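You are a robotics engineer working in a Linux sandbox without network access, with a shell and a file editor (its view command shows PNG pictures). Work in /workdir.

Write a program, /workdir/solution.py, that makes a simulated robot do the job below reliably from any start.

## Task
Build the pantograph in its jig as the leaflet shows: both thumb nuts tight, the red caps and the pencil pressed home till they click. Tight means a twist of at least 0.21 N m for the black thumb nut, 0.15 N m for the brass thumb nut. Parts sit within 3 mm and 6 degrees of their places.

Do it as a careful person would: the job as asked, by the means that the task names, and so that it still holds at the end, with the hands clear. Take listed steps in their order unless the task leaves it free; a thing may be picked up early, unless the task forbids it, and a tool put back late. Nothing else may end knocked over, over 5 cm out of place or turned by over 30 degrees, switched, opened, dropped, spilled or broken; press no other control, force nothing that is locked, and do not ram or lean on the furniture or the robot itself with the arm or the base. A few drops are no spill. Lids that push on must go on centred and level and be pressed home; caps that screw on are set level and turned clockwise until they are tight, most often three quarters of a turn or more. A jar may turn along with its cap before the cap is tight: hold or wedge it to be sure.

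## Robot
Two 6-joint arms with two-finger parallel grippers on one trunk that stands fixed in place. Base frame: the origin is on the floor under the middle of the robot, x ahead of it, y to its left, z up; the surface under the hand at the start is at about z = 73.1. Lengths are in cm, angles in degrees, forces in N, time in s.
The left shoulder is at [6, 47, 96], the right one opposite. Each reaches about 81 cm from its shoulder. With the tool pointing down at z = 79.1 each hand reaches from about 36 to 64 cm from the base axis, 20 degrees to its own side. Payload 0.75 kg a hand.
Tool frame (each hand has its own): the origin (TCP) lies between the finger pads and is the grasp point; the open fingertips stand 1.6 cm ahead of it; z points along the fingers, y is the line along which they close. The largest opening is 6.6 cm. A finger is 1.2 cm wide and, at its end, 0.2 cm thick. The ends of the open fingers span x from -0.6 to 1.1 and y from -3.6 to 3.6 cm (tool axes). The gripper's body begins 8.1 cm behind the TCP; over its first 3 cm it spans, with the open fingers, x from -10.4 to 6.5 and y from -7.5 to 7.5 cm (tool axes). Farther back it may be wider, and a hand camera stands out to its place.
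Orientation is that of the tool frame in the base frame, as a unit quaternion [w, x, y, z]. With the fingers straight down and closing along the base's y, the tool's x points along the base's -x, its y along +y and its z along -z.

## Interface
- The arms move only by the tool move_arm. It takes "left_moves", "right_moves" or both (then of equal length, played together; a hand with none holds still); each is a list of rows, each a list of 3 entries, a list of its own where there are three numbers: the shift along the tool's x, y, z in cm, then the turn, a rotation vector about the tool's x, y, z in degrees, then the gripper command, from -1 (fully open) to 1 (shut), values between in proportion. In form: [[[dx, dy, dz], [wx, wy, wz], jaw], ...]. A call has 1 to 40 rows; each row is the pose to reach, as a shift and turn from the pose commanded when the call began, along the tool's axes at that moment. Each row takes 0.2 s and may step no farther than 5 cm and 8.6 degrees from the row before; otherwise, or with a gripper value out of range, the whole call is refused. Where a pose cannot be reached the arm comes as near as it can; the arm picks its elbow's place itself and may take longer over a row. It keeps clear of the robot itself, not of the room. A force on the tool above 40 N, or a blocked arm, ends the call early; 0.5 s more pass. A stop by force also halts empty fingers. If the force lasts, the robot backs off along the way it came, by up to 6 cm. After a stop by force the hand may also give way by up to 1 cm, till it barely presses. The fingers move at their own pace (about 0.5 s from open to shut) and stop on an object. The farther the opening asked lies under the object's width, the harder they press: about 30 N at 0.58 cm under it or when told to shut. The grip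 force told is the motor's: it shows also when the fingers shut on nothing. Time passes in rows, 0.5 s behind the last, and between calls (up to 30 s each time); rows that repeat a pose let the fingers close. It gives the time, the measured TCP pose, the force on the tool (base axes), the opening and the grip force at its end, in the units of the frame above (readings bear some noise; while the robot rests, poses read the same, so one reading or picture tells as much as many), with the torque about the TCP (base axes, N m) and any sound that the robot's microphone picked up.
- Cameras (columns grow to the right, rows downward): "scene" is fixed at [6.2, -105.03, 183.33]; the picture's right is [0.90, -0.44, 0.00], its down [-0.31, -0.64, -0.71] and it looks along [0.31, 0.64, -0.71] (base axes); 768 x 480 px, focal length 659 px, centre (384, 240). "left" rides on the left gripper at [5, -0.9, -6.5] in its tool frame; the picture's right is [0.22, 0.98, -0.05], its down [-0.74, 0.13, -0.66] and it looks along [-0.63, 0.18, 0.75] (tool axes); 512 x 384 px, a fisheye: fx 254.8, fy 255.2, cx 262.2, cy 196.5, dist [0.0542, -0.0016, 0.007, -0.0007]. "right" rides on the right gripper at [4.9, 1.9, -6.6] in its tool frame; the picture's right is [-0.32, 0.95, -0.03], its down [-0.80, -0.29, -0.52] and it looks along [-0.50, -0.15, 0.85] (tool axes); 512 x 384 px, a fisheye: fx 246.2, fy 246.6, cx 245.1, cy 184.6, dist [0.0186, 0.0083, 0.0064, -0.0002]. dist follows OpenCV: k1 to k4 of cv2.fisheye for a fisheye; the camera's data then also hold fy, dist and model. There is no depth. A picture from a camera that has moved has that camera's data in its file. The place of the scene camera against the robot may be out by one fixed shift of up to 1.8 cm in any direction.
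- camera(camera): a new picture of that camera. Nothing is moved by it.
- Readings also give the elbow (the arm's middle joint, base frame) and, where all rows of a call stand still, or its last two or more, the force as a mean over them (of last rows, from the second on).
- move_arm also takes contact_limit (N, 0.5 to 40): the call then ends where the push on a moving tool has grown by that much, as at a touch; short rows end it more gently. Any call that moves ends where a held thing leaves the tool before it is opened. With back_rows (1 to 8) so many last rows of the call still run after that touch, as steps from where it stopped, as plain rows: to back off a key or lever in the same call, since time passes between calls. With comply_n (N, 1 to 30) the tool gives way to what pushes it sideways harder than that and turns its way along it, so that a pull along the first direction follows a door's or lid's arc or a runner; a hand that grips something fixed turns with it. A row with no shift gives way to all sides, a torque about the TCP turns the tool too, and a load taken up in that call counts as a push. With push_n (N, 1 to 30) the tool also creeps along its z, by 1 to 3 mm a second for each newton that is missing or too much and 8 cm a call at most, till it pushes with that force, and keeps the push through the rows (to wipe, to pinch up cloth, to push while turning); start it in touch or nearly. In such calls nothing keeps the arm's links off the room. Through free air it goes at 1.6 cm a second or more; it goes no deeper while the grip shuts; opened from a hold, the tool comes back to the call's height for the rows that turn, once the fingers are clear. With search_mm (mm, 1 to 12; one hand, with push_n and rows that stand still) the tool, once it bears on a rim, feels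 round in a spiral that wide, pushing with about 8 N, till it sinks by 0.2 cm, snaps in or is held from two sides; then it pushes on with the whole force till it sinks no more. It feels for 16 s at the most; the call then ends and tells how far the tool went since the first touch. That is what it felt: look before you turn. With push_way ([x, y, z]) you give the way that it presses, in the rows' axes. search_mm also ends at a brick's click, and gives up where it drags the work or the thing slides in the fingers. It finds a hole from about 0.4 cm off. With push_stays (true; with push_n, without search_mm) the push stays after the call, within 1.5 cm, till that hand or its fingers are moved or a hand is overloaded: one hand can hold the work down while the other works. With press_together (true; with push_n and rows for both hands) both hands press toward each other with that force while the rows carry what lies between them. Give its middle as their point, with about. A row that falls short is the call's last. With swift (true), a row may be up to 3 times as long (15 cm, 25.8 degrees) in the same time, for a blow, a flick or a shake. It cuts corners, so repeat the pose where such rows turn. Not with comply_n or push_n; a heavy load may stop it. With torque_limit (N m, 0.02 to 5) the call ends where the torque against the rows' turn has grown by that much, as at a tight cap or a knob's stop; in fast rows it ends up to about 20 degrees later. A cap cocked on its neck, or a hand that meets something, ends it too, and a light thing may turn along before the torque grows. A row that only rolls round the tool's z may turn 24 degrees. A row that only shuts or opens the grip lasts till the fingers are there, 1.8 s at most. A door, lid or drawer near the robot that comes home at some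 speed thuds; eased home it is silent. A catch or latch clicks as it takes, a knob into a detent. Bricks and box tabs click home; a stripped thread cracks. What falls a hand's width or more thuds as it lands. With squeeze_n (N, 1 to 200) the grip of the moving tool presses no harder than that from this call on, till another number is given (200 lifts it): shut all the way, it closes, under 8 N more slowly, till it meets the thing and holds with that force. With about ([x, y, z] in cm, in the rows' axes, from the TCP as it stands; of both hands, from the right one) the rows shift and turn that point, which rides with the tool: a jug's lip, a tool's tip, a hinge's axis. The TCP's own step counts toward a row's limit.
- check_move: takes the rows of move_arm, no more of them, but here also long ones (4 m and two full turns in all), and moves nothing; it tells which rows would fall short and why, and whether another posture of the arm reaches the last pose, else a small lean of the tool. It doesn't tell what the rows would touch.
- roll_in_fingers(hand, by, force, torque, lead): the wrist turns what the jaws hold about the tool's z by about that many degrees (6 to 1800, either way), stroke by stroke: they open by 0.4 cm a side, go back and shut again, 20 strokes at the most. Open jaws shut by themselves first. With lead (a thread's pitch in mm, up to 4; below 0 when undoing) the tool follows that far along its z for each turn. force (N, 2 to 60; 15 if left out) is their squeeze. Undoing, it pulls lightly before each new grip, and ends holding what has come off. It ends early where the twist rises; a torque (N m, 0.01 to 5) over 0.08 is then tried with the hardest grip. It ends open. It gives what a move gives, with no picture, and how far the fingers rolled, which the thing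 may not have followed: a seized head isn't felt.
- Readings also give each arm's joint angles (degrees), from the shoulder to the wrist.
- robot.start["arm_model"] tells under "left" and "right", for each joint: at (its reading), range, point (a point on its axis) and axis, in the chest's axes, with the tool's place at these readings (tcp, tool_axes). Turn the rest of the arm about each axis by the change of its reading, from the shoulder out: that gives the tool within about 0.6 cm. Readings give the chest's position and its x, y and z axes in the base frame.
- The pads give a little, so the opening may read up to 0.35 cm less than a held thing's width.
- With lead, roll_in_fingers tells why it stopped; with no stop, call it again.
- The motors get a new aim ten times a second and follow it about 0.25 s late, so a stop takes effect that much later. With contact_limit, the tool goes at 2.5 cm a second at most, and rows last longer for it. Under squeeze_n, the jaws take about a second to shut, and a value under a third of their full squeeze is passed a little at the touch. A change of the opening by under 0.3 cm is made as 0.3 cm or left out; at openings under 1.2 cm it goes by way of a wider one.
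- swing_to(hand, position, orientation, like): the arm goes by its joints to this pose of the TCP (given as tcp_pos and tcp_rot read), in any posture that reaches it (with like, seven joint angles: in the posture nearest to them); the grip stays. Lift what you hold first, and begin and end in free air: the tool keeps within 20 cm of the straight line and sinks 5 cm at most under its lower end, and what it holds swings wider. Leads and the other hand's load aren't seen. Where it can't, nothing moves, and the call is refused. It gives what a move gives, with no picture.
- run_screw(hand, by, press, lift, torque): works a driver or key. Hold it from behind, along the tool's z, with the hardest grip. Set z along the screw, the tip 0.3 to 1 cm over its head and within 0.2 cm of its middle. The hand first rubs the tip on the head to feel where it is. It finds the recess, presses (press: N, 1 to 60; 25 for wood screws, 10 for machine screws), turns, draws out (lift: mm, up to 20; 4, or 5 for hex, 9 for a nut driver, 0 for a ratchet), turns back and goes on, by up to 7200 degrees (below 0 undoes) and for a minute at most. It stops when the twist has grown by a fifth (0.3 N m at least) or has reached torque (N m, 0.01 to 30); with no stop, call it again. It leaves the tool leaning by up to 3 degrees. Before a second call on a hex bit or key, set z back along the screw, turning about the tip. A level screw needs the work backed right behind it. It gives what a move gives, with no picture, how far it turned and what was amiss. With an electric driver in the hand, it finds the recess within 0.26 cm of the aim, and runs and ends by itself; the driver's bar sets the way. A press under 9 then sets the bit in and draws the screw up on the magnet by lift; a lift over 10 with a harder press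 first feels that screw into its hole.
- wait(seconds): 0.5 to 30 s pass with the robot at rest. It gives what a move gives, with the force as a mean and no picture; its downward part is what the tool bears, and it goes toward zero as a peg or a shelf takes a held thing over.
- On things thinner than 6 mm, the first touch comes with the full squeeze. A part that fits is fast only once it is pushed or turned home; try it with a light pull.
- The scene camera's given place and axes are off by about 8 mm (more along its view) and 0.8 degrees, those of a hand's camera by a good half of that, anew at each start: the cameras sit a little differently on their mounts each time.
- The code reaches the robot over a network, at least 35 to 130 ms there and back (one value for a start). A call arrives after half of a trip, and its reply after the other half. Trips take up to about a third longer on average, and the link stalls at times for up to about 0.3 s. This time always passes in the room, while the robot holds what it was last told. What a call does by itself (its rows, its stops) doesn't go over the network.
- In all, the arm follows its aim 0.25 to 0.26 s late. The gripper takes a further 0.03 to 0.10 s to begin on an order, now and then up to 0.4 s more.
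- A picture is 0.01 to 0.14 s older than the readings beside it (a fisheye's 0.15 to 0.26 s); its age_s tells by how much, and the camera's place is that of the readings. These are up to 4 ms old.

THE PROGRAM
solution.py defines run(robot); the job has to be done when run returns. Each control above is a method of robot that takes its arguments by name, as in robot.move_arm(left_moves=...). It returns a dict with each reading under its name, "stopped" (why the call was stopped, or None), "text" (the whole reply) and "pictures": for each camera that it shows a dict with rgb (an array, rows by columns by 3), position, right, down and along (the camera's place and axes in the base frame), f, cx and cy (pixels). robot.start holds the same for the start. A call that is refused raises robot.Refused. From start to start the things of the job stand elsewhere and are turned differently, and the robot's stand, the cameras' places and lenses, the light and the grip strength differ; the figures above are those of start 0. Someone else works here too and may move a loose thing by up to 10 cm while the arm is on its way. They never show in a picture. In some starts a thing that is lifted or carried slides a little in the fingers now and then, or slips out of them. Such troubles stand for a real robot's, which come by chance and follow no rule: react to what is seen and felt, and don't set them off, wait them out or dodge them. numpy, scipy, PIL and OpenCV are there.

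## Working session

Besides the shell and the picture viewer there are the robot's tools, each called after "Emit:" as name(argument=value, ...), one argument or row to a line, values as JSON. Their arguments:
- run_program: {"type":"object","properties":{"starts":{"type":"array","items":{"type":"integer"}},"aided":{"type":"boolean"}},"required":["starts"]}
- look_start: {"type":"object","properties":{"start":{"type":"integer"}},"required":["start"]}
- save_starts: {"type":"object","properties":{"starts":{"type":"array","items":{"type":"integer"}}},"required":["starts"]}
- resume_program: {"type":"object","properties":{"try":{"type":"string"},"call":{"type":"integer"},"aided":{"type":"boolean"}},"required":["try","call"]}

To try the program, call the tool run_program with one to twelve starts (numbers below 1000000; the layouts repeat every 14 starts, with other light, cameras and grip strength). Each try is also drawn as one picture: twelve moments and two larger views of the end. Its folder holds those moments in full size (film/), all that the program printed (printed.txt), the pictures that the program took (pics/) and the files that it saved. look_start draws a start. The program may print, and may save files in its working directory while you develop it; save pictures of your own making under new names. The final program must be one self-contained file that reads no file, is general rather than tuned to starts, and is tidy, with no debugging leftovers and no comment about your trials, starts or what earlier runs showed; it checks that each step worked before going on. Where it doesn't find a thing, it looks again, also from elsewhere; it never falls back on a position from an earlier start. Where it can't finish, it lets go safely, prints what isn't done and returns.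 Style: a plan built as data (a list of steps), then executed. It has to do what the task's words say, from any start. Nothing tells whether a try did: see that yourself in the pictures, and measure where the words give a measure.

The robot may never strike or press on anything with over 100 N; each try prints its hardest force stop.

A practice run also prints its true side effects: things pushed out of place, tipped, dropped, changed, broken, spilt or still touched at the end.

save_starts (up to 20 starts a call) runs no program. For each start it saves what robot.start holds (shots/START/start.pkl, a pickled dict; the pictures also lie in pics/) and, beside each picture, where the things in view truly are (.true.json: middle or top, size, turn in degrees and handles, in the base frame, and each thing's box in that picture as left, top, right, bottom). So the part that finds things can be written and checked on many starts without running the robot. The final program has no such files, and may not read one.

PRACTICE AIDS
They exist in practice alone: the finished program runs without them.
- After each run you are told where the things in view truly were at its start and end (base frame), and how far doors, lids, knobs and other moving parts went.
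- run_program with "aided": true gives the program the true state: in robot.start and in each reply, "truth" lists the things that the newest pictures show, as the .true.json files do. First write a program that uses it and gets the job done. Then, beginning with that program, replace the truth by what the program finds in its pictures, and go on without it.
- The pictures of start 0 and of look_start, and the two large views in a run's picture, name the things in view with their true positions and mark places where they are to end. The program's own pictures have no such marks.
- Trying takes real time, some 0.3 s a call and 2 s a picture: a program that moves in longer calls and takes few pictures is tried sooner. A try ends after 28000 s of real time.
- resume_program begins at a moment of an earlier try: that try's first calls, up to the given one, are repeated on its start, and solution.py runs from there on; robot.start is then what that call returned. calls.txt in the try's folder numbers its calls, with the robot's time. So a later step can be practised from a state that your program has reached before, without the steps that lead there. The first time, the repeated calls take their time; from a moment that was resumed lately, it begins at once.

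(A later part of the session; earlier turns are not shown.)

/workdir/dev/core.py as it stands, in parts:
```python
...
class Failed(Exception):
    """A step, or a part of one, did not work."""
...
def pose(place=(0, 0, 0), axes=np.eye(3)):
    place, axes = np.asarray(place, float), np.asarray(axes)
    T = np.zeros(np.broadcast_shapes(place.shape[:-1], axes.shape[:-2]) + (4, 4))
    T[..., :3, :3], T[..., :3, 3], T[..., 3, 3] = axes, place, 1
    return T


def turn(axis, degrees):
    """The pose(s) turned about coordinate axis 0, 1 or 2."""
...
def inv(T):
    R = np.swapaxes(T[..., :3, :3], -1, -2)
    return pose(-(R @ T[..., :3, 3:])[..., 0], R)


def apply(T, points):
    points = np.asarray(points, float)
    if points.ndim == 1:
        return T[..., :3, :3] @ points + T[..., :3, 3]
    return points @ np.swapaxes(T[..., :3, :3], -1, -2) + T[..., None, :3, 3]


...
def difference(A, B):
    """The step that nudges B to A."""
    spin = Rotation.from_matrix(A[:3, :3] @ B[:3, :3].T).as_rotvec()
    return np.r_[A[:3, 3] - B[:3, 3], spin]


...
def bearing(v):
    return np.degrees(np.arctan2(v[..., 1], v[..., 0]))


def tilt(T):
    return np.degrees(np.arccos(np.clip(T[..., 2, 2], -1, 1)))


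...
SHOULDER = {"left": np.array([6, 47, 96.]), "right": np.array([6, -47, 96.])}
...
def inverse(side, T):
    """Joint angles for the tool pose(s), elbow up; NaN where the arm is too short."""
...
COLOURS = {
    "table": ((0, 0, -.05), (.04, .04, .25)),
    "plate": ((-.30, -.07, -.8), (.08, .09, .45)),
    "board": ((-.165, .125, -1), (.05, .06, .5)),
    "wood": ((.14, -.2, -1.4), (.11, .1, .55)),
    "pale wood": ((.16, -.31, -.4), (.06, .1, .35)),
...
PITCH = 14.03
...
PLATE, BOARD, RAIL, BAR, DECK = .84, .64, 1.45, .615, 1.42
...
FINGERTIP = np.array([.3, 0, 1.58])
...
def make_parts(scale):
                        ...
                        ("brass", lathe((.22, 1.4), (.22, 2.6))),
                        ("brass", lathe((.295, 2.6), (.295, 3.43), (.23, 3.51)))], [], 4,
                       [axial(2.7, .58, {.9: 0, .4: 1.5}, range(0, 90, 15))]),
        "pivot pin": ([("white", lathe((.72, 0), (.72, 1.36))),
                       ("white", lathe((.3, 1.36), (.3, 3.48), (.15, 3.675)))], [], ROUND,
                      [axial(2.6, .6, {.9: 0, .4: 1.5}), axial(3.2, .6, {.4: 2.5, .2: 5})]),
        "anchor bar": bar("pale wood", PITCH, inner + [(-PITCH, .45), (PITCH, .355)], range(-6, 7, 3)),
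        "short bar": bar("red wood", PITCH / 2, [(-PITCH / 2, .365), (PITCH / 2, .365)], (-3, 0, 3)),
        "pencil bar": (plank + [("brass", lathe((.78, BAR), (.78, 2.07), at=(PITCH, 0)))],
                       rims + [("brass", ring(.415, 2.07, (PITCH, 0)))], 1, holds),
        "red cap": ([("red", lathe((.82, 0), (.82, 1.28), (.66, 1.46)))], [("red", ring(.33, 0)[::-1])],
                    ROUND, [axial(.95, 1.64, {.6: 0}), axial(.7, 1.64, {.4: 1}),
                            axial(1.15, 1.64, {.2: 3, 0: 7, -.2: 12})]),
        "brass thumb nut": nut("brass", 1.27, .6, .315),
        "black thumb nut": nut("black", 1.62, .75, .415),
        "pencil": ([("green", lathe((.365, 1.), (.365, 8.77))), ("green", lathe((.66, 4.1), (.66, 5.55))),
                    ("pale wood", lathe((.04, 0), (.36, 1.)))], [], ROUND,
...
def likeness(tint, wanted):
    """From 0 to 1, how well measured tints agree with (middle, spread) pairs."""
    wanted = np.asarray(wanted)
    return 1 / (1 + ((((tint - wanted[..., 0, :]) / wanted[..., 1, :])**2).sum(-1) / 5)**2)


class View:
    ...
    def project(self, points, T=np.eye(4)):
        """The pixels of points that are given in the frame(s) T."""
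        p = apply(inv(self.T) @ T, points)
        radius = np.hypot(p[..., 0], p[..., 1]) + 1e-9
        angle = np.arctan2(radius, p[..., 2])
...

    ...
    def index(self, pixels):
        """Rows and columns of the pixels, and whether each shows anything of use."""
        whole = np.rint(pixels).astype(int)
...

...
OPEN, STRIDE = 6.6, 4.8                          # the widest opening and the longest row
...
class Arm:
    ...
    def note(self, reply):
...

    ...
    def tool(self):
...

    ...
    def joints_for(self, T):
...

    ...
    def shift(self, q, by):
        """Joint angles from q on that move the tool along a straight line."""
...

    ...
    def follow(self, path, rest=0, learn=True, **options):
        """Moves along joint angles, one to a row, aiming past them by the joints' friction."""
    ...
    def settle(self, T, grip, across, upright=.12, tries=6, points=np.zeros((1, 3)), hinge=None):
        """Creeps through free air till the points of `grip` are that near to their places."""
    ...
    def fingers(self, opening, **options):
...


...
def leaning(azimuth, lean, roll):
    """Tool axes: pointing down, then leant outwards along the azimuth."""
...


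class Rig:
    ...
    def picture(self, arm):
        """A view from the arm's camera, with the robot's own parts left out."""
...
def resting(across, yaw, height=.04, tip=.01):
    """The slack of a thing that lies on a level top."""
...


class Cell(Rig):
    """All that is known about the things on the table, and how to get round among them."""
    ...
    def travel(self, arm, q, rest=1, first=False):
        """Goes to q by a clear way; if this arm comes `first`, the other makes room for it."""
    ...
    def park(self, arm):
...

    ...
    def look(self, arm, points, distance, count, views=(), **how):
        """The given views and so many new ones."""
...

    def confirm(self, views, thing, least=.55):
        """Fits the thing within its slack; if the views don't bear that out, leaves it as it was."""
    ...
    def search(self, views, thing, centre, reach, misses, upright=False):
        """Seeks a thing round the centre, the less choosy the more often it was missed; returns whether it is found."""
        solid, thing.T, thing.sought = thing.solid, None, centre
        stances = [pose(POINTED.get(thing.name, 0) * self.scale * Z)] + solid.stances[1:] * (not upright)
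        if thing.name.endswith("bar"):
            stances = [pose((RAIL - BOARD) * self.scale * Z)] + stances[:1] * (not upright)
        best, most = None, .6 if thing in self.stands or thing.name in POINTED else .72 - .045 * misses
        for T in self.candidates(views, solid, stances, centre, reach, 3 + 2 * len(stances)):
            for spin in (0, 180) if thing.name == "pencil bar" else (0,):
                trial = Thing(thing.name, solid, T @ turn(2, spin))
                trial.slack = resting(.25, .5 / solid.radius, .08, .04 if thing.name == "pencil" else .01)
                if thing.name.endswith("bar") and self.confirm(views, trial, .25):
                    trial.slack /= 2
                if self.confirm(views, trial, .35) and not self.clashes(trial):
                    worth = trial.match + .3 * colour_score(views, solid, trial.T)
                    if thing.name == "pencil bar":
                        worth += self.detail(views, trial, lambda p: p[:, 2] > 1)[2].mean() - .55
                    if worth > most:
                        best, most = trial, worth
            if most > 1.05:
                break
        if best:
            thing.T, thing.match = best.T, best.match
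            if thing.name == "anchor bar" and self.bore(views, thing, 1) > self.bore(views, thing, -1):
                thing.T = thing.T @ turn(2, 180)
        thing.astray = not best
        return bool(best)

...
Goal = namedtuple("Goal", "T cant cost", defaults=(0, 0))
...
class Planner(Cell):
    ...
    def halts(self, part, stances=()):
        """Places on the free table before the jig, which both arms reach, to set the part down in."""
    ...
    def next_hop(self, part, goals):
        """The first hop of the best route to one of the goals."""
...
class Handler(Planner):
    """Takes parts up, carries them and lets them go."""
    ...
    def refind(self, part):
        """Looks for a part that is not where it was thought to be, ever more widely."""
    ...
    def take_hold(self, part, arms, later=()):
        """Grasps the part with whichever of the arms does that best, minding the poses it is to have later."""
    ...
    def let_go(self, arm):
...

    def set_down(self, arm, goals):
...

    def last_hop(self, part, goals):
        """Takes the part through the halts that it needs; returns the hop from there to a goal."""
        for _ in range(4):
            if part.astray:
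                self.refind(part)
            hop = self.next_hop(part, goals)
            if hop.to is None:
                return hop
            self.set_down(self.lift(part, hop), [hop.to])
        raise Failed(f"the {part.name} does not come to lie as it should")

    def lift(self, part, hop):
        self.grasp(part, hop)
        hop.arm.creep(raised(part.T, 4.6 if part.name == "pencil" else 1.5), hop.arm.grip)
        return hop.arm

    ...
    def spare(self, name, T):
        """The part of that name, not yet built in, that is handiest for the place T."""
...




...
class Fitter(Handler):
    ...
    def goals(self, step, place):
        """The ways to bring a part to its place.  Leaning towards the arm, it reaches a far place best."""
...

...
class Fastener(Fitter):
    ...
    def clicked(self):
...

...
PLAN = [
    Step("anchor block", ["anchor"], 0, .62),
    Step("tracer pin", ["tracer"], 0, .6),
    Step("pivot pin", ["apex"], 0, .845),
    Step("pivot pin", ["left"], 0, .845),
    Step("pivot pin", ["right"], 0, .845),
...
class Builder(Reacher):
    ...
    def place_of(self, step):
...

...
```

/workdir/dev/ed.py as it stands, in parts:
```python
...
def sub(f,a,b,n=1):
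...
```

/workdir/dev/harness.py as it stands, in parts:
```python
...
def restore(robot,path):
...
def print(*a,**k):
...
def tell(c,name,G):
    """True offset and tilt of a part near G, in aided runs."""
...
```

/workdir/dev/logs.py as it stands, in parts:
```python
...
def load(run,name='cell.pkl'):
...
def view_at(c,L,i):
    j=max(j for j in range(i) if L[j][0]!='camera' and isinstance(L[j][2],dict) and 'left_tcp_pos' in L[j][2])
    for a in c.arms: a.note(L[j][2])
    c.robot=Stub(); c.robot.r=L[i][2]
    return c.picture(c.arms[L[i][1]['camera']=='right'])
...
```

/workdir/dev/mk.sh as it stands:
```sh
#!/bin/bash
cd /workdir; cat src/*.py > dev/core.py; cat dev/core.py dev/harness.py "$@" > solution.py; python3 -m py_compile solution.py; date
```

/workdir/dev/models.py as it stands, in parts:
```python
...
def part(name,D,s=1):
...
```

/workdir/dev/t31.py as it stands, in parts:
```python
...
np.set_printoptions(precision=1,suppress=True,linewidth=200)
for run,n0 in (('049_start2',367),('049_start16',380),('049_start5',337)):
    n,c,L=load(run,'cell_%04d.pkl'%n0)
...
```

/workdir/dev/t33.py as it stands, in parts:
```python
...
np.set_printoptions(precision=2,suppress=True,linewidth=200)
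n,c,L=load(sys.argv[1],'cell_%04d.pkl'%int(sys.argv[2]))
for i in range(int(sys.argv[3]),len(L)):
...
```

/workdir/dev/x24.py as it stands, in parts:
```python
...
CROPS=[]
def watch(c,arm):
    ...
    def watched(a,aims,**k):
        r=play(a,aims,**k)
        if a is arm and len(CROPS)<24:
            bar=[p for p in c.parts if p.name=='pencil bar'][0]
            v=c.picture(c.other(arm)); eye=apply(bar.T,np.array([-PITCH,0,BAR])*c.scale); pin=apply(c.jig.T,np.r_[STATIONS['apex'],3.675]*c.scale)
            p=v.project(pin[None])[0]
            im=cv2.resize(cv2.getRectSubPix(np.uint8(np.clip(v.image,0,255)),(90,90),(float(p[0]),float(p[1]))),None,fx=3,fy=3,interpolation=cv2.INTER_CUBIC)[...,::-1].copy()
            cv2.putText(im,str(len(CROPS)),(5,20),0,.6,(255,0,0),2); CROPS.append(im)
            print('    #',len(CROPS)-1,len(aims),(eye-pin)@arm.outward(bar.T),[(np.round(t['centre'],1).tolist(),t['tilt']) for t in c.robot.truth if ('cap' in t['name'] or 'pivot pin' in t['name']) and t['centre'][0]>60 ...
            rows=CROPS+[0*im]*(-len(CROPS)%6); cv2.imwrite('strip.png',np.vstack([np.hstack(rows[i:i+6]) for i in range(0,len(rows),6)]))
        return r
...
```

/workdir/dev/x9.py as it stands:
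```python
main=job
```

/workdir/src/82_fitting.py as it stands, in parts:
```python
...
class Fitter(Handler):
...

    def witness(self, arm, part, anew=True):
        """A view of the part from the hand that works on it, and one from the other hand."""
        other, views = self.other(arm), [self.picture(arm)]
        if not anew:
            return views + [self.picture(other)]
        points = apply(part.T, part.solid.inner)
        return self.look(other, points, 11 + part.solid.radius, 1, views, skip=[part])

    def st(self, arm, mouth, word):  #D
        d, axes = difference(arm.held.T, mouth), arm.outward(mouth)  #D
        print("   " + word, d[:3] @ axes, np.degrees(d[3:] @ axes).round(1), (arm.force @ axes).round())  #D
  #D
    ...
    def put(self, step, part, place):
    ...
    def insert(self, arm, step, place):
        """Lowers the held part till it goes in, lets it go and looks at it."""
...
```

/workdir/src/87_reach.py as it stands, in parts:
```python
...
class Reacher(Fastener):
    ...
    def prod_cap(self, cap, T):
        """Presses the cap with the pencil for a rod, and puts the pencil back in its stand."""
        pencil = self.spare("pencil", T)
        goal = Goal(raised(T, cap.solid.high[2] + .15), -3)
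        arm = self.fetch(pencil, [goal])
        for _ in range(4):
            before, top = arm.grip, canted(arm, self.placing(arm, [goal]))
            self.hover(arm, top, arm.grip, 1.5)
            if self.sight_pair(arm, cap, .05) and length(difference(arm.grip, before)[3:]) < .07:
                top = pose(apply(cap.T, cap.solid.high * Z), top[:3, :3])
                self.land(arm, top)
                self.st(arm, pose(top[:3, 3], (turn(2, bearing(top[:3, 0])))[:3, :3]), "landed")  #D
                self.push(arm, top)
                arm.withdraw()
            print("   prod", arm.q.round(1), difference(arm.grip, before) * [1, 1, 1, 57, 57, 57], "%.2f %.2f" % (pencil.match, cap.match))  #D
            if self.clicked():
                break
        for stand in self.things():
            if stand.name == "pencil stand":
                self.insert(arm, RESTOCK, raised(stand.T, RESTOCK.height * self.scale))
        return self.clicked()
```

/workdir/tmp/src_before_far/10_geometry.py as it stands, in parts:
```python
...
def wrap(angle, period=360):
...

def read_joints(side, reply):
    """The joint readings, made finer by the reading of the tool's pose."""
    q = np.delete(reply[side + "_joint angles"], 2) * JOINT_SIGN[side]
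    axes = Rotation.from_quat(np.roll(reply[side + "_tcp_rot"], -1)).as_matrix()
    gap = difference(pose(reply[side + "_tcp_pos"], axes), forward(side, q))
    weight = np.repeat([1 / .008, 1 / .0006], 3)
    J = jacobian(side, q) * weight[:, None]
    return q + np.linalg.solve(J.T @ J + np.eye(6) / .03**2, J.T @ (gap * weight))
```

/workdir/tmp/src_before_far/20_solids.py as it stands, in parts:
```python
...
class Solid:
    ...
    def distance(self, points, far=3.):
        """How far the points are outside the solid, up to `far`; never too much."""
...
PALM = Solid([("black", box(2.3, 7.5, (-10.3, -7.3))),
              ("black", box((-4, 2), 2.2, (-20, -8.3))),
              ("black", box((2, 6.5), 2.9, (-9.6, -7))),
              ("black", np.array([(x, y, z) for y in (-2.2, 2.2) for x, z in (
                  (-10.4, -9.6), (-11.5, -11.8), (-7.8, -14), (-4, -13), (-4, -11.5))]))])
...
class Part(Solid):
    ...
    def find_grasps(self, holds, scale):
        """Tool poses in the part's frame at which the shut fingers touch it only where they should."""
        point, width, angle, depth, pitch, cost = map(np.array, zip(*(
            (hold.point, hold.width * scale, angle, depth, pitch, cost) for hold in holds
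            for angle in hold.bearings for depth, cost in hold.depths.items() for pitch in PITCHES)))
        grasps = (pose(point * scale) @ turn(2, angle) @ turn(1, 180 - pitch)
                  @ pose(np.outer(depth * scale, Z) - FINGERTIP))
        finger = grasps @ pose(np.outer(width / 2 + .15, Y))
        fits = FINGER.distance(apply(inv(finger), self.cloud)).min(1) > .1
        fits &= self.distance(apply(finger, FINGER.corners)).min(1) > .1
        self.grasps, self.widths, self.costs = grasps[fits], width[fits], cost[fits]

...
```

```bash
cd /workdir
cat > tmp/e.py <<'E'
import sys; sys.path.insert(0,'dev')
from ed import *
put('src/82_fitting.py','''
    def witness(self, arm, part, anew=True):
        """A view of the part from the hand that works on it, and if possible one from the other hand."""
        other, views = self.other(arm), [self.picture(arm)]
        if not anew:
            return views + [self.picture(other)]
        try:
            return self.look(other, apply(part.T, part.solid.inner), 11 + part.solid.radius, 1, views, skip=[part])
        except Failed:
            return views
''')
sub('src/87_reach.py','''        pencil = self.spare("pencil", T)
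        goal = Goal(''','''        if self.clicked():
            return True
        pencil, goal = self.spare("pencil", T), Goal(''')
E
python3 tmp/e.py; dev/mk.sh dev/x9.py; cd dev; cat > t34.py <<'E'
from logs import *
np.set_printoptions(precision=2,suppress=True,linewidth=200)
_d=Cell.detail
def detail(c,views,t,ch):
    r=_d(c,views,t,ch); print('      sleeve %.2f match %.2f'%(r[2].mean(),t.match),t.T[:3,3],'%.0f %.1f'%(bearing(t.T[:3,0]),tilt(t.T)), 'col %.2f'%np.mean([likeness(v.tint[v.index(v.project(np.array([[PITCH,0,1.6]])*c.scale,t.T))[0]],COLOURS['brass']) for v in views])); return r
Cell.detail=detail
for run,n0,off,a,cnt in (('049_start5',337,0,348,4),('049_start5',337,0,397,7),('052_start2',367,367,8,4),('052_start2',367,367,66,7),('039_start50',296,0,320,4)):
    n,c,L=load(run,'cell_%04d.pkl'%n0)
    ix=[i for i in range(a,len(L)) if L[i][0]=='camera'][:cnt][-4:]
    V=[view_at(c,L,i) for i in ix]
    tr=[(t['centre'],t['tilt']) for i in ix for t in L[i][2].get('truth') or [] if t['name']=='pencil bar'][:1]
    print(run,ix,tr)
    bar=[p for p in c.parts if p.name=='pencil bar'][0]
    side=L[ix[0]][1]['camera']; centre=np.array(L[a][2]['left_tcp_pos' if 'left_moves' in L[a][1] else 'right_tcp_pos'])
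    t=time.time(); print('  ',c.search(V,bar,centre,12,0),bar.T is not None and (bar.middle,tilt(bar.T)),round(time.time()-t))
E
python3 t34.py
```

```text
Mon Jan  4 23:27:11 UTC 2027
049_start5 [352, 354, 356, 358] [([36.6, 4.1, 73.5], 0)]
      sleeve 0.80 match 0.87 [36.85  3.88 72.59] -98 0.3 col 0.58
      sleeve 0.22 match 0.76 [36.85  3.88 72.59] 83 0.5 col 0.15
   True (array([36.85,  3.88, 73.6 ]), np.float64(0.28920627125802423)) 3
049_start5 [408, 410, 412, 414] [([55.2, -7.6, 75.0], 180)]
      sleeve 0.32 match 0.83 [55.47 -7.85 75.5 ] 44 0.4 col 0.14
      sleeve 0.12 match 0.75 [55.47 -7.86 75.5 ] -136 0.5 col 0.13
      sleeve 0.30 match 0.83 [55.47 -7.85 75.48] 44 0.2 col 0.14
      sleeve 0.17 match 0.61 [55.61 -7.82 75.25] -136 0.9 col 0.27
      sleeve 0.13 match 0.73 [55.48 -7.85 75.46] -136 0.8 col 0.14
      sleeve 0.30 match 0.83 [55.48 -7.85 75.47] 44 0.6 col 0.14
      sleeve 0.30 match 0.83 [55.47 -7.85 75.49] 44 0.3 col 0.14
      sleeve 0.12 match 0.74 [55.48 -7.85 75.47] -136 0.5 col 0.13
      sleeve 0.30 match 0.83 [55.47 -7.85 75.51] 44 0.1 col 0.14
      sleeve 0.20 match 0.64 [55.5  -7.81 75.43] -135 1.7 col 0.25
      sleeve 0.31 match 0.82 [55.47 -7.85 75.5 ] 44 0.3 col 0.14
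      sleeve 0.12 match 0.75 [55.46 -7.85 75.5 ] -136 0.3 col 0.14
      sleeve 0.22 match 0.40 [56.06 -7.78 73.23] 44 0.8 col 0.27
      sleeve 0.17 match 0.36 [56.03 -7.79 73.23] -136 2.2 col 0.28
   True (array([55.47, -7.84, 76.51]), np.float64(0.3763401807623121)) 10
052_start2 [12, 14, 16, 18] [([39.2, 33.5, 75.0], 0)]
      sleeve 0.75 match 0.84 [39.72 33.09 73.88] -171 0.2 col 0.73
      sleeve 0.15 match 0.68 [39.73 33.09 73.86] 9 0.2 col 0.37
   True (array([39.73, 33.09, 74.86]), np.float64(0.21892834851674162)) 2
052_start2 [77, 79, 81, 83] [([54.1, -4.4, 75.0], 180)]
      sleeve 0.18 match 0.80 [54.27 -4.95 75.34] 51 0.2 col 0.16
      sleeve 0.16 match 0.70 [54.27 -4.96 75.33] -129 0.5 col 0.60
      sleeve 0.18 match 0.79 [54.26 -4.94 75.34] 51 0.3 col 0.16
      sleeve 0.18 match 0.66 [54.28 -4.94 75.28] -129 0.2 col 0.62
      sleeve 0.53 match 0.36 [54.33 -4.95 73.89] -129 1.0 col 0.31
      sleeve 0.18 match 0.80 [54.27 -4.95 75.33] 51 0.3 col 0.16
      sleeve 0.16 match 0.70 [54.27 -4.96 75.33] -129 0.9 col 0.60
      sleeve 0.03 match 0.49 [ 48.76 -11.81  74.9 ] -129 2.0 col 0.06
      sleeve 0.16 match 0.68 [54.26 -4.95 75.32] -129 0.2 col 0.60
      sleeve 0.19 match 0.80 [54.27 -4.95 75.34] 51 0.4 col 0.16
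   False False 9
039_start50 [324, 326, 328, 330] []
      sleeve 0.83 match 0.84 [50.63 -7.49 75.44] -139 0.2 col 0.52
      sleeve 0.20 match 0.75 [50.6  -7.51 75.46] 41 0.3 col 0.16
   True (array([50.62, -7.5 , 76.41]), np.float64(0.23173259739118138)) 2
```

```bash
cd /workdir; cat > tmp/e.py <<'E'
import sys; sys.path.insert(0,'dev')
from ed import *
sub('src/60_cell.py','''                        worth += self.detail(views, trial, lambda p: p[:, 2] > 1)[2].mean() - .55
''','''                        sleeve = self.detail(views, trial, lambda p: p[:, 2] > 1)[2].mean()
                        if sleeve < .45 and not upright:
                            sleeve, trial.T = .45, trial.T @ pose(BAR * self.scale * Z) @ turn(0, 180)
                        worth += sleeve - .55
''')
sub('src/60_cell.py','''            stances = [pose((RAIL - BOARD) * self.scale * Z)] + stances[:1] * (not upright)
''','''            stances = pose(np.outer([RAIL - BOARD] + [0, DECK + BAR] * (not upright), self.scale * Z))
''')
sub('src/60_cell.py','''                if thing.name.endswith("bar") and self.confirm(views, trial, .25):
                    trial.slack /= 2
''','''                if thing.name.endswith("bar"):
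                    trial.slack[2:5] *= 1 if upright else 3
                    if self.confirm(views, trial, .25):
                        trial.slack /= 2
''')
put('src/80_handling.py','''
    def last_hop(self, part, goals):
        """Takes the part through the halts that it needs; returns the hop from there to a goal."""
        for _ in range(5):
            if part.astray:
                self.refind(part)
            if part.name == "pencil bar" and tilt(part.T) > 90:
                self.turn_over(part)
                continue
            hop = self.next_hop(part, goals)
            if hop.to is None:
                return hop
            self.set_down(self.lift(part, hop), [hop.to])
        raise Failed(f"the {part.name} does not come to lie as it should")
''')
sub('src/80_handling.py','''    def lift(self''','''    def turn_over(self, bar):
        """Holds an overturned bar out to the other hand, which takes it from the far side and lays it down."""
        giver = self.take_hold(bar, self.arms)
        taker = self.other(giver)
        self.park(taker)
        meeting = pose((36, 0, 100)) @ leaning(bearing(SHOULDER[taker.side] * Y), 90, 0)
        self.travel(giver, giver.joints_for(meeting), rest=2)
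        held_at = apply(inv(giver.grip), FINGERTIP)[0]
        spot = apply(bar.T, (held_at - np.copysign(3.5, held_at), 0, BAR * self.scale / 2))
        grasp = inv(bar.T) @ pose(spot, meeting[:3, :3]) @ turn(0, 180) @ pose(.7 * Z - FINGERTIP)
        taker.opening = OPEN
        self.travel(taker, taker.joints_for(bar.T @ grasp @ pose(-5 * Z)), rest=2)
        bar.slack = resting(.3, .02, .3, .02)
        before = bar.T  #D
        self.confirm([self.picture(taker)], bar, .4)
        print("   handed", bar.match, difference(bar.T, before), giver.q, taker.q)  #D
        taker.settle(bar.T @ grasp, np.eye(4), .15, .5)
        grip = inv(taker.tool) @ bar.T
        taker.fingers(0)
        if abs(taker.width - giver.width) > .3:
            taker.fingers(OPEN)
            giver, taker = taker, giver
        else:
            self.let_go(giver)
            taker.held, taker.grip = bar, grip
        giver.follow(giver.shift(giver.q, -6 * giver.tool[:3, 2]))
        self.park(giver)
        self.set_down(taker, self.halts(bar, [pose(.8 * Z), pose(2.1 * Z) @ turn(0, 180)]))
        bar.astray = True

    def lift(self''')
E
python3 tmp/e.py; cat > dev/x26.py <<'E'
TELL=1
def main(robot):
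    c=restore(robot,'049_start2/cell_0076.pkl')
    for a in c.arms: a.note(robot.start)
    step=PLAN[8]; place=c.place_of(step); bar=c.spare(step.part,place)
    bar.T=bar.T @ pose(BAR * c.scale * Z) @ turn(0, 180)
    _t=Handler.turn_over
    def t(c,bar):
        _t(c,bar); print('turned',tell(c,'pencil bar',bar.T))
    Handler.turn_over=t
    c.last_hop(bar,c.goals(step,place))
E
dev/mk.sh dev/x26.py; cd dev; python3 - <<'E'
from core import *
for side,o in (('left','right'),('right','left')):
    m=pose((36, 0, 100)) @ leaning(bearing(SHOULDER[o] * Y), 90, 0)
    print(inverse(side,m).round(), inverse(o,m@turn(0,180)@pose(-5*Z)).round())
E
python3 t34.py | grep -v sleeve
```

```text
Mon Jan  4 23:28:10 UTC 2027
[-42.  26. 107.  58. -61. -39.] [ 36.  21. 115. -62. -66.  37.]
[ 42.  26. 107. -58. -61.  39.] [-36.  21. 115.  62. -66. -37.]
049_start5 [352, 354, 356, 358] [([36.6, 4.1, 73.5], 0)]
   True (array([36.85,  3.88, 73.6 ]), np.float64(0.38144048404388675)) 3
049_start5 [408, 410, 412, 414] [([55.2, -7.6, 75.0], 180)]
   True (array([55.48, -7.85, 75.09]), np.float64(179.31109850215927)) 13
052_start2 [12, 14, 16, 18] [([39.2, 33.5, 75.0], 0)]
   True (array([39.73, 33.09, 74.86]), np.float64(0.3714237605245042)) 3
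052_start2 [77, 79, 81, 83] [([54.1, -4.4, 75.0], 180)]
   True (array([54.27, -4.95, 74.94]), np.float64(179.57155443580146)) 13
039_start50 [324, 326, 328, 330] []
   True (array([50.62, -7.5 , 76.41]), np.float64(0.23206196041639673)) 3
```

```bash
cd /workdir; cat > tmp/e.py <<'E'
import sys; sys.path.insert(0,'dev')
from ed import *
sub('src/80_handling.py','* Y), 90, 0)','* Y), 90, 180)')
sub('src/80_handling.py','giver.joints_for(meeting), rest','rolled_over(giver.joints_for(meeting)), rest')
sub('src/80_handling.py','taker.joints_for(bar.T @ grasp @ pose(-5 * Z)), rest','rolled_over(taker.joints_for(bar.T @ grasp @ pose(-5 * Z))), rest')
sub('src/10_geometry.py','''def read_joints(''','''def rolled_over(q):
    """The joint angles that give the same pose with the wrist bent the other way."""
    return wrap(q * (1, 1, 1, 1, -1, 1) + (0, 0, 0, 180, 0, 180))


def read_joints(''')
E
python3 tmp/e.py; dev/mk.sh dev/x26.py
```

```text
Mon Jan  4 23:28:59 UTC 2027
```

Emit:
resume_program(
  try="049_start2",
  call=76,
  aided=true,
)

```text
start 2: the program ran to its end; ended at 391 s after 60 calls; force stops 0; side effects: none; picture: runs/055_start2/film.png
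truly, at the start (base frame, cm): anchor block middle [72.4, -33.1, 74.6], turned -126.0 degrees; tracer pin middle [64.0, -43.3, 74.8], turned 71.0 degrees; pivot pin middle [58.9, -31.7, 74.9], turned 148.0 degrees; pivot pin middle [56.5, -32.9, 74.9], turned 11.0 degrees; pivot pin middle [54.4, -37.7, 74.9], turned -144.0 degrees; anchor bar middle [37.9, 40.2, 74.3], turned 179.0 degrees; pencil bar middle [39.0, 33.6, 75.0], turned -171.0 degrees; short bar middle [34.3, 28.6, 74.3], turned 15.0 degrees; short bar middle [36.4, 24.0, 74.3], turned -161.0 degrees; black thumb nut middle [69.0, -41.1, 73.9], turned -176.0 degrees; brass thumb nut middle [66.1, -38.1, 73.9], turned -10.0 degrees; pivot cap middle [62.3, -32.7, 73.8], turned -97.0 degrees; pivot cap middle [58.9, -35.9, 73.8], turned -167.0 degrees; pivot cap middle [57.3, -41.3, 73.8], turned -101.0 degrees; green pencil middle [70.0, -45.6, 77.7], turned 159.0 degrees; parts board middle [64.3, -37.1, 75.0], turned -111.0 degrees
truly, at the end (base frame, cm): anchor block middle [72.4, -33.1, 74.6], turned -126.0 degrees; pivot pin middle [58.9, -31.7, 74.9], turned 148.0 degrees; pivot pin middle [56.5, -32.9, 74.9], turned 11.0 degrees; pivot pin middle [54.4, -37.7, 74.9], turned -144.0 degrees; anchor bar middle [37.9, 40.2, 74.3], turned 179.0 degrees; pencil bar middle [34.2, 0.0, 73.5], turned 132.0 degrees; short bar middle [34.3, 28.6, 74.3], turned 15.0 degrees; short bar middle [36.4, 24.0, 74.3], turned -161.0 degrees; black thumb nut middle [69.0, -41.1, 73.9], turned -176.0 degrees; pivot cap middle [62.3, -32.7, 73.8], turned -97.0 degrees; pivot cap middle [58.9, -35.9, 73.8], turned -167.0 degrees; pivot cap middle [57.3, -41.3, 73.8], turned -101.0 degrees; green pencil middle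 [70.0, -45.6, 77.7], turned 159.0 degrees; parts board middle [40.9, 33.7, 73.3], turned -72.0 degrees
```

```bash
cd /workdir; cat runs/055*/trace.txt
```

```text
  picked left w 1.75/1.86 m 0.86 lean 180 [-2.92 -0. 0.8] [-2.84 -0. 0.81]
  handed 0.898726127877511 [0.02 0.14 -0.1 -0. 0. 0.01] [-42.16 25.85 106.8 -120.95 60.02 -38.95] [34.01 15.36 116.5 113.89 65.01 42.73]
turned TRUE [-0.32 0.06 -0.47] 177
  picked right w 1.78/1.86 m 0.88 lean 179 [0.08 0. 0.77] [-0. 0. 0.81]
  handed 0.6007598387975414 [-0.06 -0.42 1.38 -0.01 0. -0.02] [42.33 25.57 107.08 121.09 60.05 38.63] [-33.86 14.68 116.6 -113.53 64.83 -43.04]
turned TRUE [1.23 -0.14 0.13] 0
cpu 15 calls 60
```

```bash
cd /workdir
python3 dev/sum.py 049 | cut -c1-260; sed -n 1,84p runs/049_start2/trace.txt | cut -c1-150
```

```text
049_start2 (2) 76:anb g2|110:trp|132:pip g2|208:pip g2|245:pip|265:anb g2 L2 T!1|308:shb|332:shb g2|367:peb g3 S!1|430:rec T!6
049_start5 (5) 76:anb g2|107:trp|134:pip g2|207:pip|230:pip|252:anb p2|274:shb|299:shb g2|337:peb g7 T!4 S!3 thud3 slip2|567:rec
049_start16 (2) 77:anb g2 T!1|121:trp L2|146:pip g2|226:pip g2|260:pip|279:anb g2 L2 T!1|323:shb|346:shb g2|380:peb g3 S!1|445:rec T!6
049_start19 (5) 78:anb g2|113:trp|133:pip g2|211:pip|232:pip|251:anb|278:shb|301:shb g2|335:peb g3|394:rec T!6
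  spans [2.88 3.32]
76 anchor block ['anchor']
  picked right w 3.08/3.14 m 0.72 lean 45 [0.29 -0. 0.86] [0.3 0. 0.93]
  picked left w 3.08/3.14 m 0.73 lean 0 [-0.03 0. 0.82] [-0. -0. 0.8]
  grip [-0.01 0.01 -0.03 1.25 0.39 -0.44] m 0.61 [-37.1 50.4 66.6 0.6 69.5 50.5] 4.5
  settled [-0.53 -0.01 0.52] [-0. 4.6 -0.1] [-8. 0. -2.]
  landed [-0.55 0.05 0.04] [0. 3.8 0.] [11. 0. 6.]
  swept [0.01 0.02 -0.48] [0.3 1.6 0.3] [5. 1. 3.]
  sunk [0.01 -0. -0.52] [0.2 1.4 0.4] [8. -1. 6.]
  seated True 0.69 191 [0.09 -0.05 -0.03 -0.72 -0.61 0.03]
110 tracer pin ['tracer']
  picked right w 0.42/0.55 m 0.66 lean 20 [0.28 -0.27 1.87] [0.21 -0.21 1.75]
  grip [-0.1 -0. 0.15 0.87 -2.35 0.55] m 0.62 [48.8 60.6 43.3 -1. 62.7 1.7] 5
  settled [-0.08 0.09 0.94] [0.1 -0.7 0.1] [13. 0. -1.]
  landed [-0.3 0.04 -0.03] [0. -0.9 0.1] [14. 1. 4.]
  swept [-0.08 -0.02 -0.42] [-0.2 -2. 0.1] [-7. -1. -0.]
  sunk [-0.01 -0.01 -0.51] [0.1 -2.4 -0.1] [10. 1. 4.]
  seated True 0.61 122 [-0.01 0.01 0.03 0.37 0.46 1.28]
132 pivot pin ['apex']
  picked right w 0.45/0.57 m 0.76 lean 45 [0.12 -0.55 2.] [0.15 -0.58 1.86]
  picked left w 1.75/1.86 m 0.69 lean 40 [2.56 -0. -0.1] [2.5 -0. -0.11]
  threaded True [-0.16 -0.18 2.42] TRUE [-0.18 0.46 1.74] 2
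  wield 15 [-0.1 0.11 -0.41] [60. 53. 31. 42. -31.] TRUE [-0.28 0.76 1.74] 1
  wield 40 [0.02 0.07 0.39] [60. 50. 36. 46. 2.] TRUE [-0.38 0.26 1.74] 27
  wield 65 [0.14 -0.32 1.02] [60. 55. 62. 44. 5.] TRUE [-0.48 -0.14 1.54] 49
  wield 65 [-0.04 -3.07 0.35] [60. 57. 63. 37. 10.] TRUE [-3.39 -2.31 1.63] 51
  wield 65 [0.38 -1.97 0.85] [60. 56. 63. 36. 11.] TRUE [-2.09 -1.51 1.63] 48
  wield 65 [-0.01 -0.93 1.22] [60. 55. 61. 39. 12.] TRUE [-1.79 -0.81 2.43] 48
  wield 65 [0.06 -0.42 1.36] [60. 54. 61. 38. 12.] TRUE [-1.29 -0.51 2.43] 48
  wield 50 [-0.15 0.1 0.51] [60. 51. 38. 36. 25.] TRUE [-0.89 -0.01 1.73] 64
  wield 35 [-0.11 0.04 0.48] [61. 49. 15. 35. 36.] TRUE [-0.79 0.09 1.93] 41
  wield 20 [-0.21 -0.05 0.21] [60. 50. 2. 35. 32.] TRUE [-0.59 0.29 2.13] 26
  wield 0 [-0.08 -0.01 0.32] [60. 56. -28. 30. 44.] TRUE [-0.19 0.79 1.83] 0
  wield 0 [-0.07 0.41 0.39] [60. 56. -30. 30. 46.] TRUE [-0.09 0.99 1.93] 13
  wield 0 [-0.03 -0.52 0.33] [60. 56. -27. 29. 42.] TRUE [-0.29 0.49 1.83] 9
  wield 0 [-0.14 -0.12 0.34] [60. 55. -28. 30. 44.] TRUE [-0.19 0.69 1.83] 0
  seated True 0.68 130 [-0.03 0.02 0.07 -0.09 0.13 -0.53]
208 pivot pin ['left']
  picked right w 0.45/0.57 m 0.73 lean 0 [0.01 0. 1.55] [0. 0. 1.61]
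  picked left w 0.45/0.57 m 0.67 lean 30 [-0.01 -0.45 1.78] [-0.02 -0.43 1.72]
  grip [-0. -0.02 -0.07 0.08 0.31 -0.27] m 0.77 [-37. 59.5 47.2 0.2 53. -0.2] 9
  settled [-0.12 -0.03 0.6] [-0.1 1.5 0.2] [11. -0. -1.]
  landed [-0.21 0.03 -0.01] [0. 1.1 0.3] [13. 1. 2.]
  swept [-0.09 0.02 -0.57] [-0. 0. 0.2] [12. 0. -1.]
  sunk [-0.06 0.04 -0.64] [0. -0.4 0.2] [14. -0. 2.]
  seated True 0.71 95 [0.03 0.02 0.07 0.2 -0.67 0.56]
245 pivot pin ['right']
  picked right w 0.45/0.57 m 0.77 lean 10 [0.11 0.02 1.54] [0.15 0.03 1.62]
  grip [0.01 0.01 -0.02 0.37 -0.71 -0.23] m 0.73 [36.7 60.6 46.4 -0.5 55.5 0.2] -10
  settled [0.21 0.03 0.62] [0.2 -0. -0.1] [11. 2. -1.]
  landed [0.15 -0.01 -0.04] [0.1 -0.5 -0.] [12. -0. 4.]
  swept [-0.06 0.01 -0.39] [0. -0.3 0.1] [10. 1. -1.]
  sunk [0.01 -0.02 -0.6] [0. -1. 0.1] [15. 1. 2.]
  seated True 0.72 102 [0.01 0.03 0.12 0.42 -0.8 -0.11]
265 anchor bar ['anchor', 'apex']
  picked left w 1.78/1.86 m 0.91 lean 44 [0.08 0. 0.23] [0.08 -0. 0.21]
  grip [0.12 0.06 0.07 -0.19 9.47 -0.29] m 0.76 [-36.7 49.7 66.1 -0.9 36. -176.9] 0
  TROUBLE ['anchor', 'apex'] the anchor bar cannot reach its place as it is held
  picked left w 1.78/1.86 m 0.86 lean 20 [-0.02 -0. 0.41] [-0.04 -0. 0.4]
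  grip [-0.1 -0.04 0.06 -0.01 -0.14 0.03] m 0.79 [-36.9 59.3 43.9 -0. 60. 1.5] 0
  settled [-0.07 -0.02 0.46] [0. 2.9 -0.1] [-9. 1. -3.]
  pecked [-0.06 -0.07 -0.12] [-0.1 2.3 -0.1] [14. -1. -2.]
  pecked [-0.19 0.04 -0.68] [0.1 2.1 0.2] [13. -0. -1.]
  lower [-0.15 -0.06 0.48] [-0.1 1. 0.1] [13. -1. -1.]
  lower [-0.06 -0. -0.09] [0.1 -0. -0.] [12. 0. -1.]
  seated True 0.84 292 [-0.01 0.02 0.07 0.19 -0.09 -0.02]
308 short bar ['tracer', 'right']
  picked left w 1.75/1.86 m 0.65 lean 34 [0.3 -0. -0.12] [0.3 -0. -0.14]
  grip [0.01 0.02 -0.03 0.3 -0.08 -0.31] m 0.74 [-49.6 64.7 39.3 9.4 45.4 -16.] 0
  settled [-0.06 0.05 0.26] [0.1 2.3 -0.2] [9. 0. -2.]
  pecked [-0.11 0.01 -0.02] [0.2 2. 0.1] [13. -1. -2.]
  pecked [-0.12 -0.1 -0.49] [0.1 1.5 -0.1] [14. -1. -2.]
  lower [-0.1 -0.11 0.82] [-0. 0.3 -0.1] [13. -1. -2.]
  lower [-0.14 -0.09 0.13] [-0.1 -0.7 -0.2] [6. 0. -1.]
  seated True 0.72 220 [-0.13 0.02 0.01 0.33 -0.46 -0.16]
332 short bar ['tracer', 'left']
  picked left w 1.75/1.86 m 0.81 lean 0 [-0. -0. 0.19] [-0. 0. 0.18]
  picked right w 1.71/1.86 m 0.88 lean 30 [0.08 -0. 0.36] [0.06 0. 0.39]
  grip [-0.01 -0.01 0.05 0.28 -0.99 0.06] m 0.72 [49. 64.8 37.3 -4.8 50.6 9.1] 0
  settled [-0.1 0.06 0.24] [0.1 0.6 0.1] [15. 1. -2.]
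  pecked [-0.1 -0.08 -0.14] [-0.1 0.2 -0.3] [19. -0. -0.]
  pecked [-0.2 -0.09 -0.4] [-0.2 0.3 -0.2] [6. 0. -1.]
  lower [-0.1 -0.02 0.16] [0. -0.8 -0.2] [17. 1. -2.]
  seated True 0.77 183 [-0.02 -0.06 0.03 -0.4 -0.09 -0.39]
```

```bash
cd /workdir; cat > tmp/e.py <<'E'
import sys; sys.path.insert(0,'dev')
from ed import *
sub('src/20_solids.py','''        self.grasps, self.widths''','''        fits &= PALM.distance(apply(inv(grasps), self.cloud)).min(1) > 2
        self.grasps, self.widths''')
sub('dev/x24.py','len(CROPS)<24','len(CROPS)<24 and a.held and a.held.name=="pencil bar"')
E
python3 tmp/e.py; dev/mk.sh dev/x9.py dev/x24.py
```

```text
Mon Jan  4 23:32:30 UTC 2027
```

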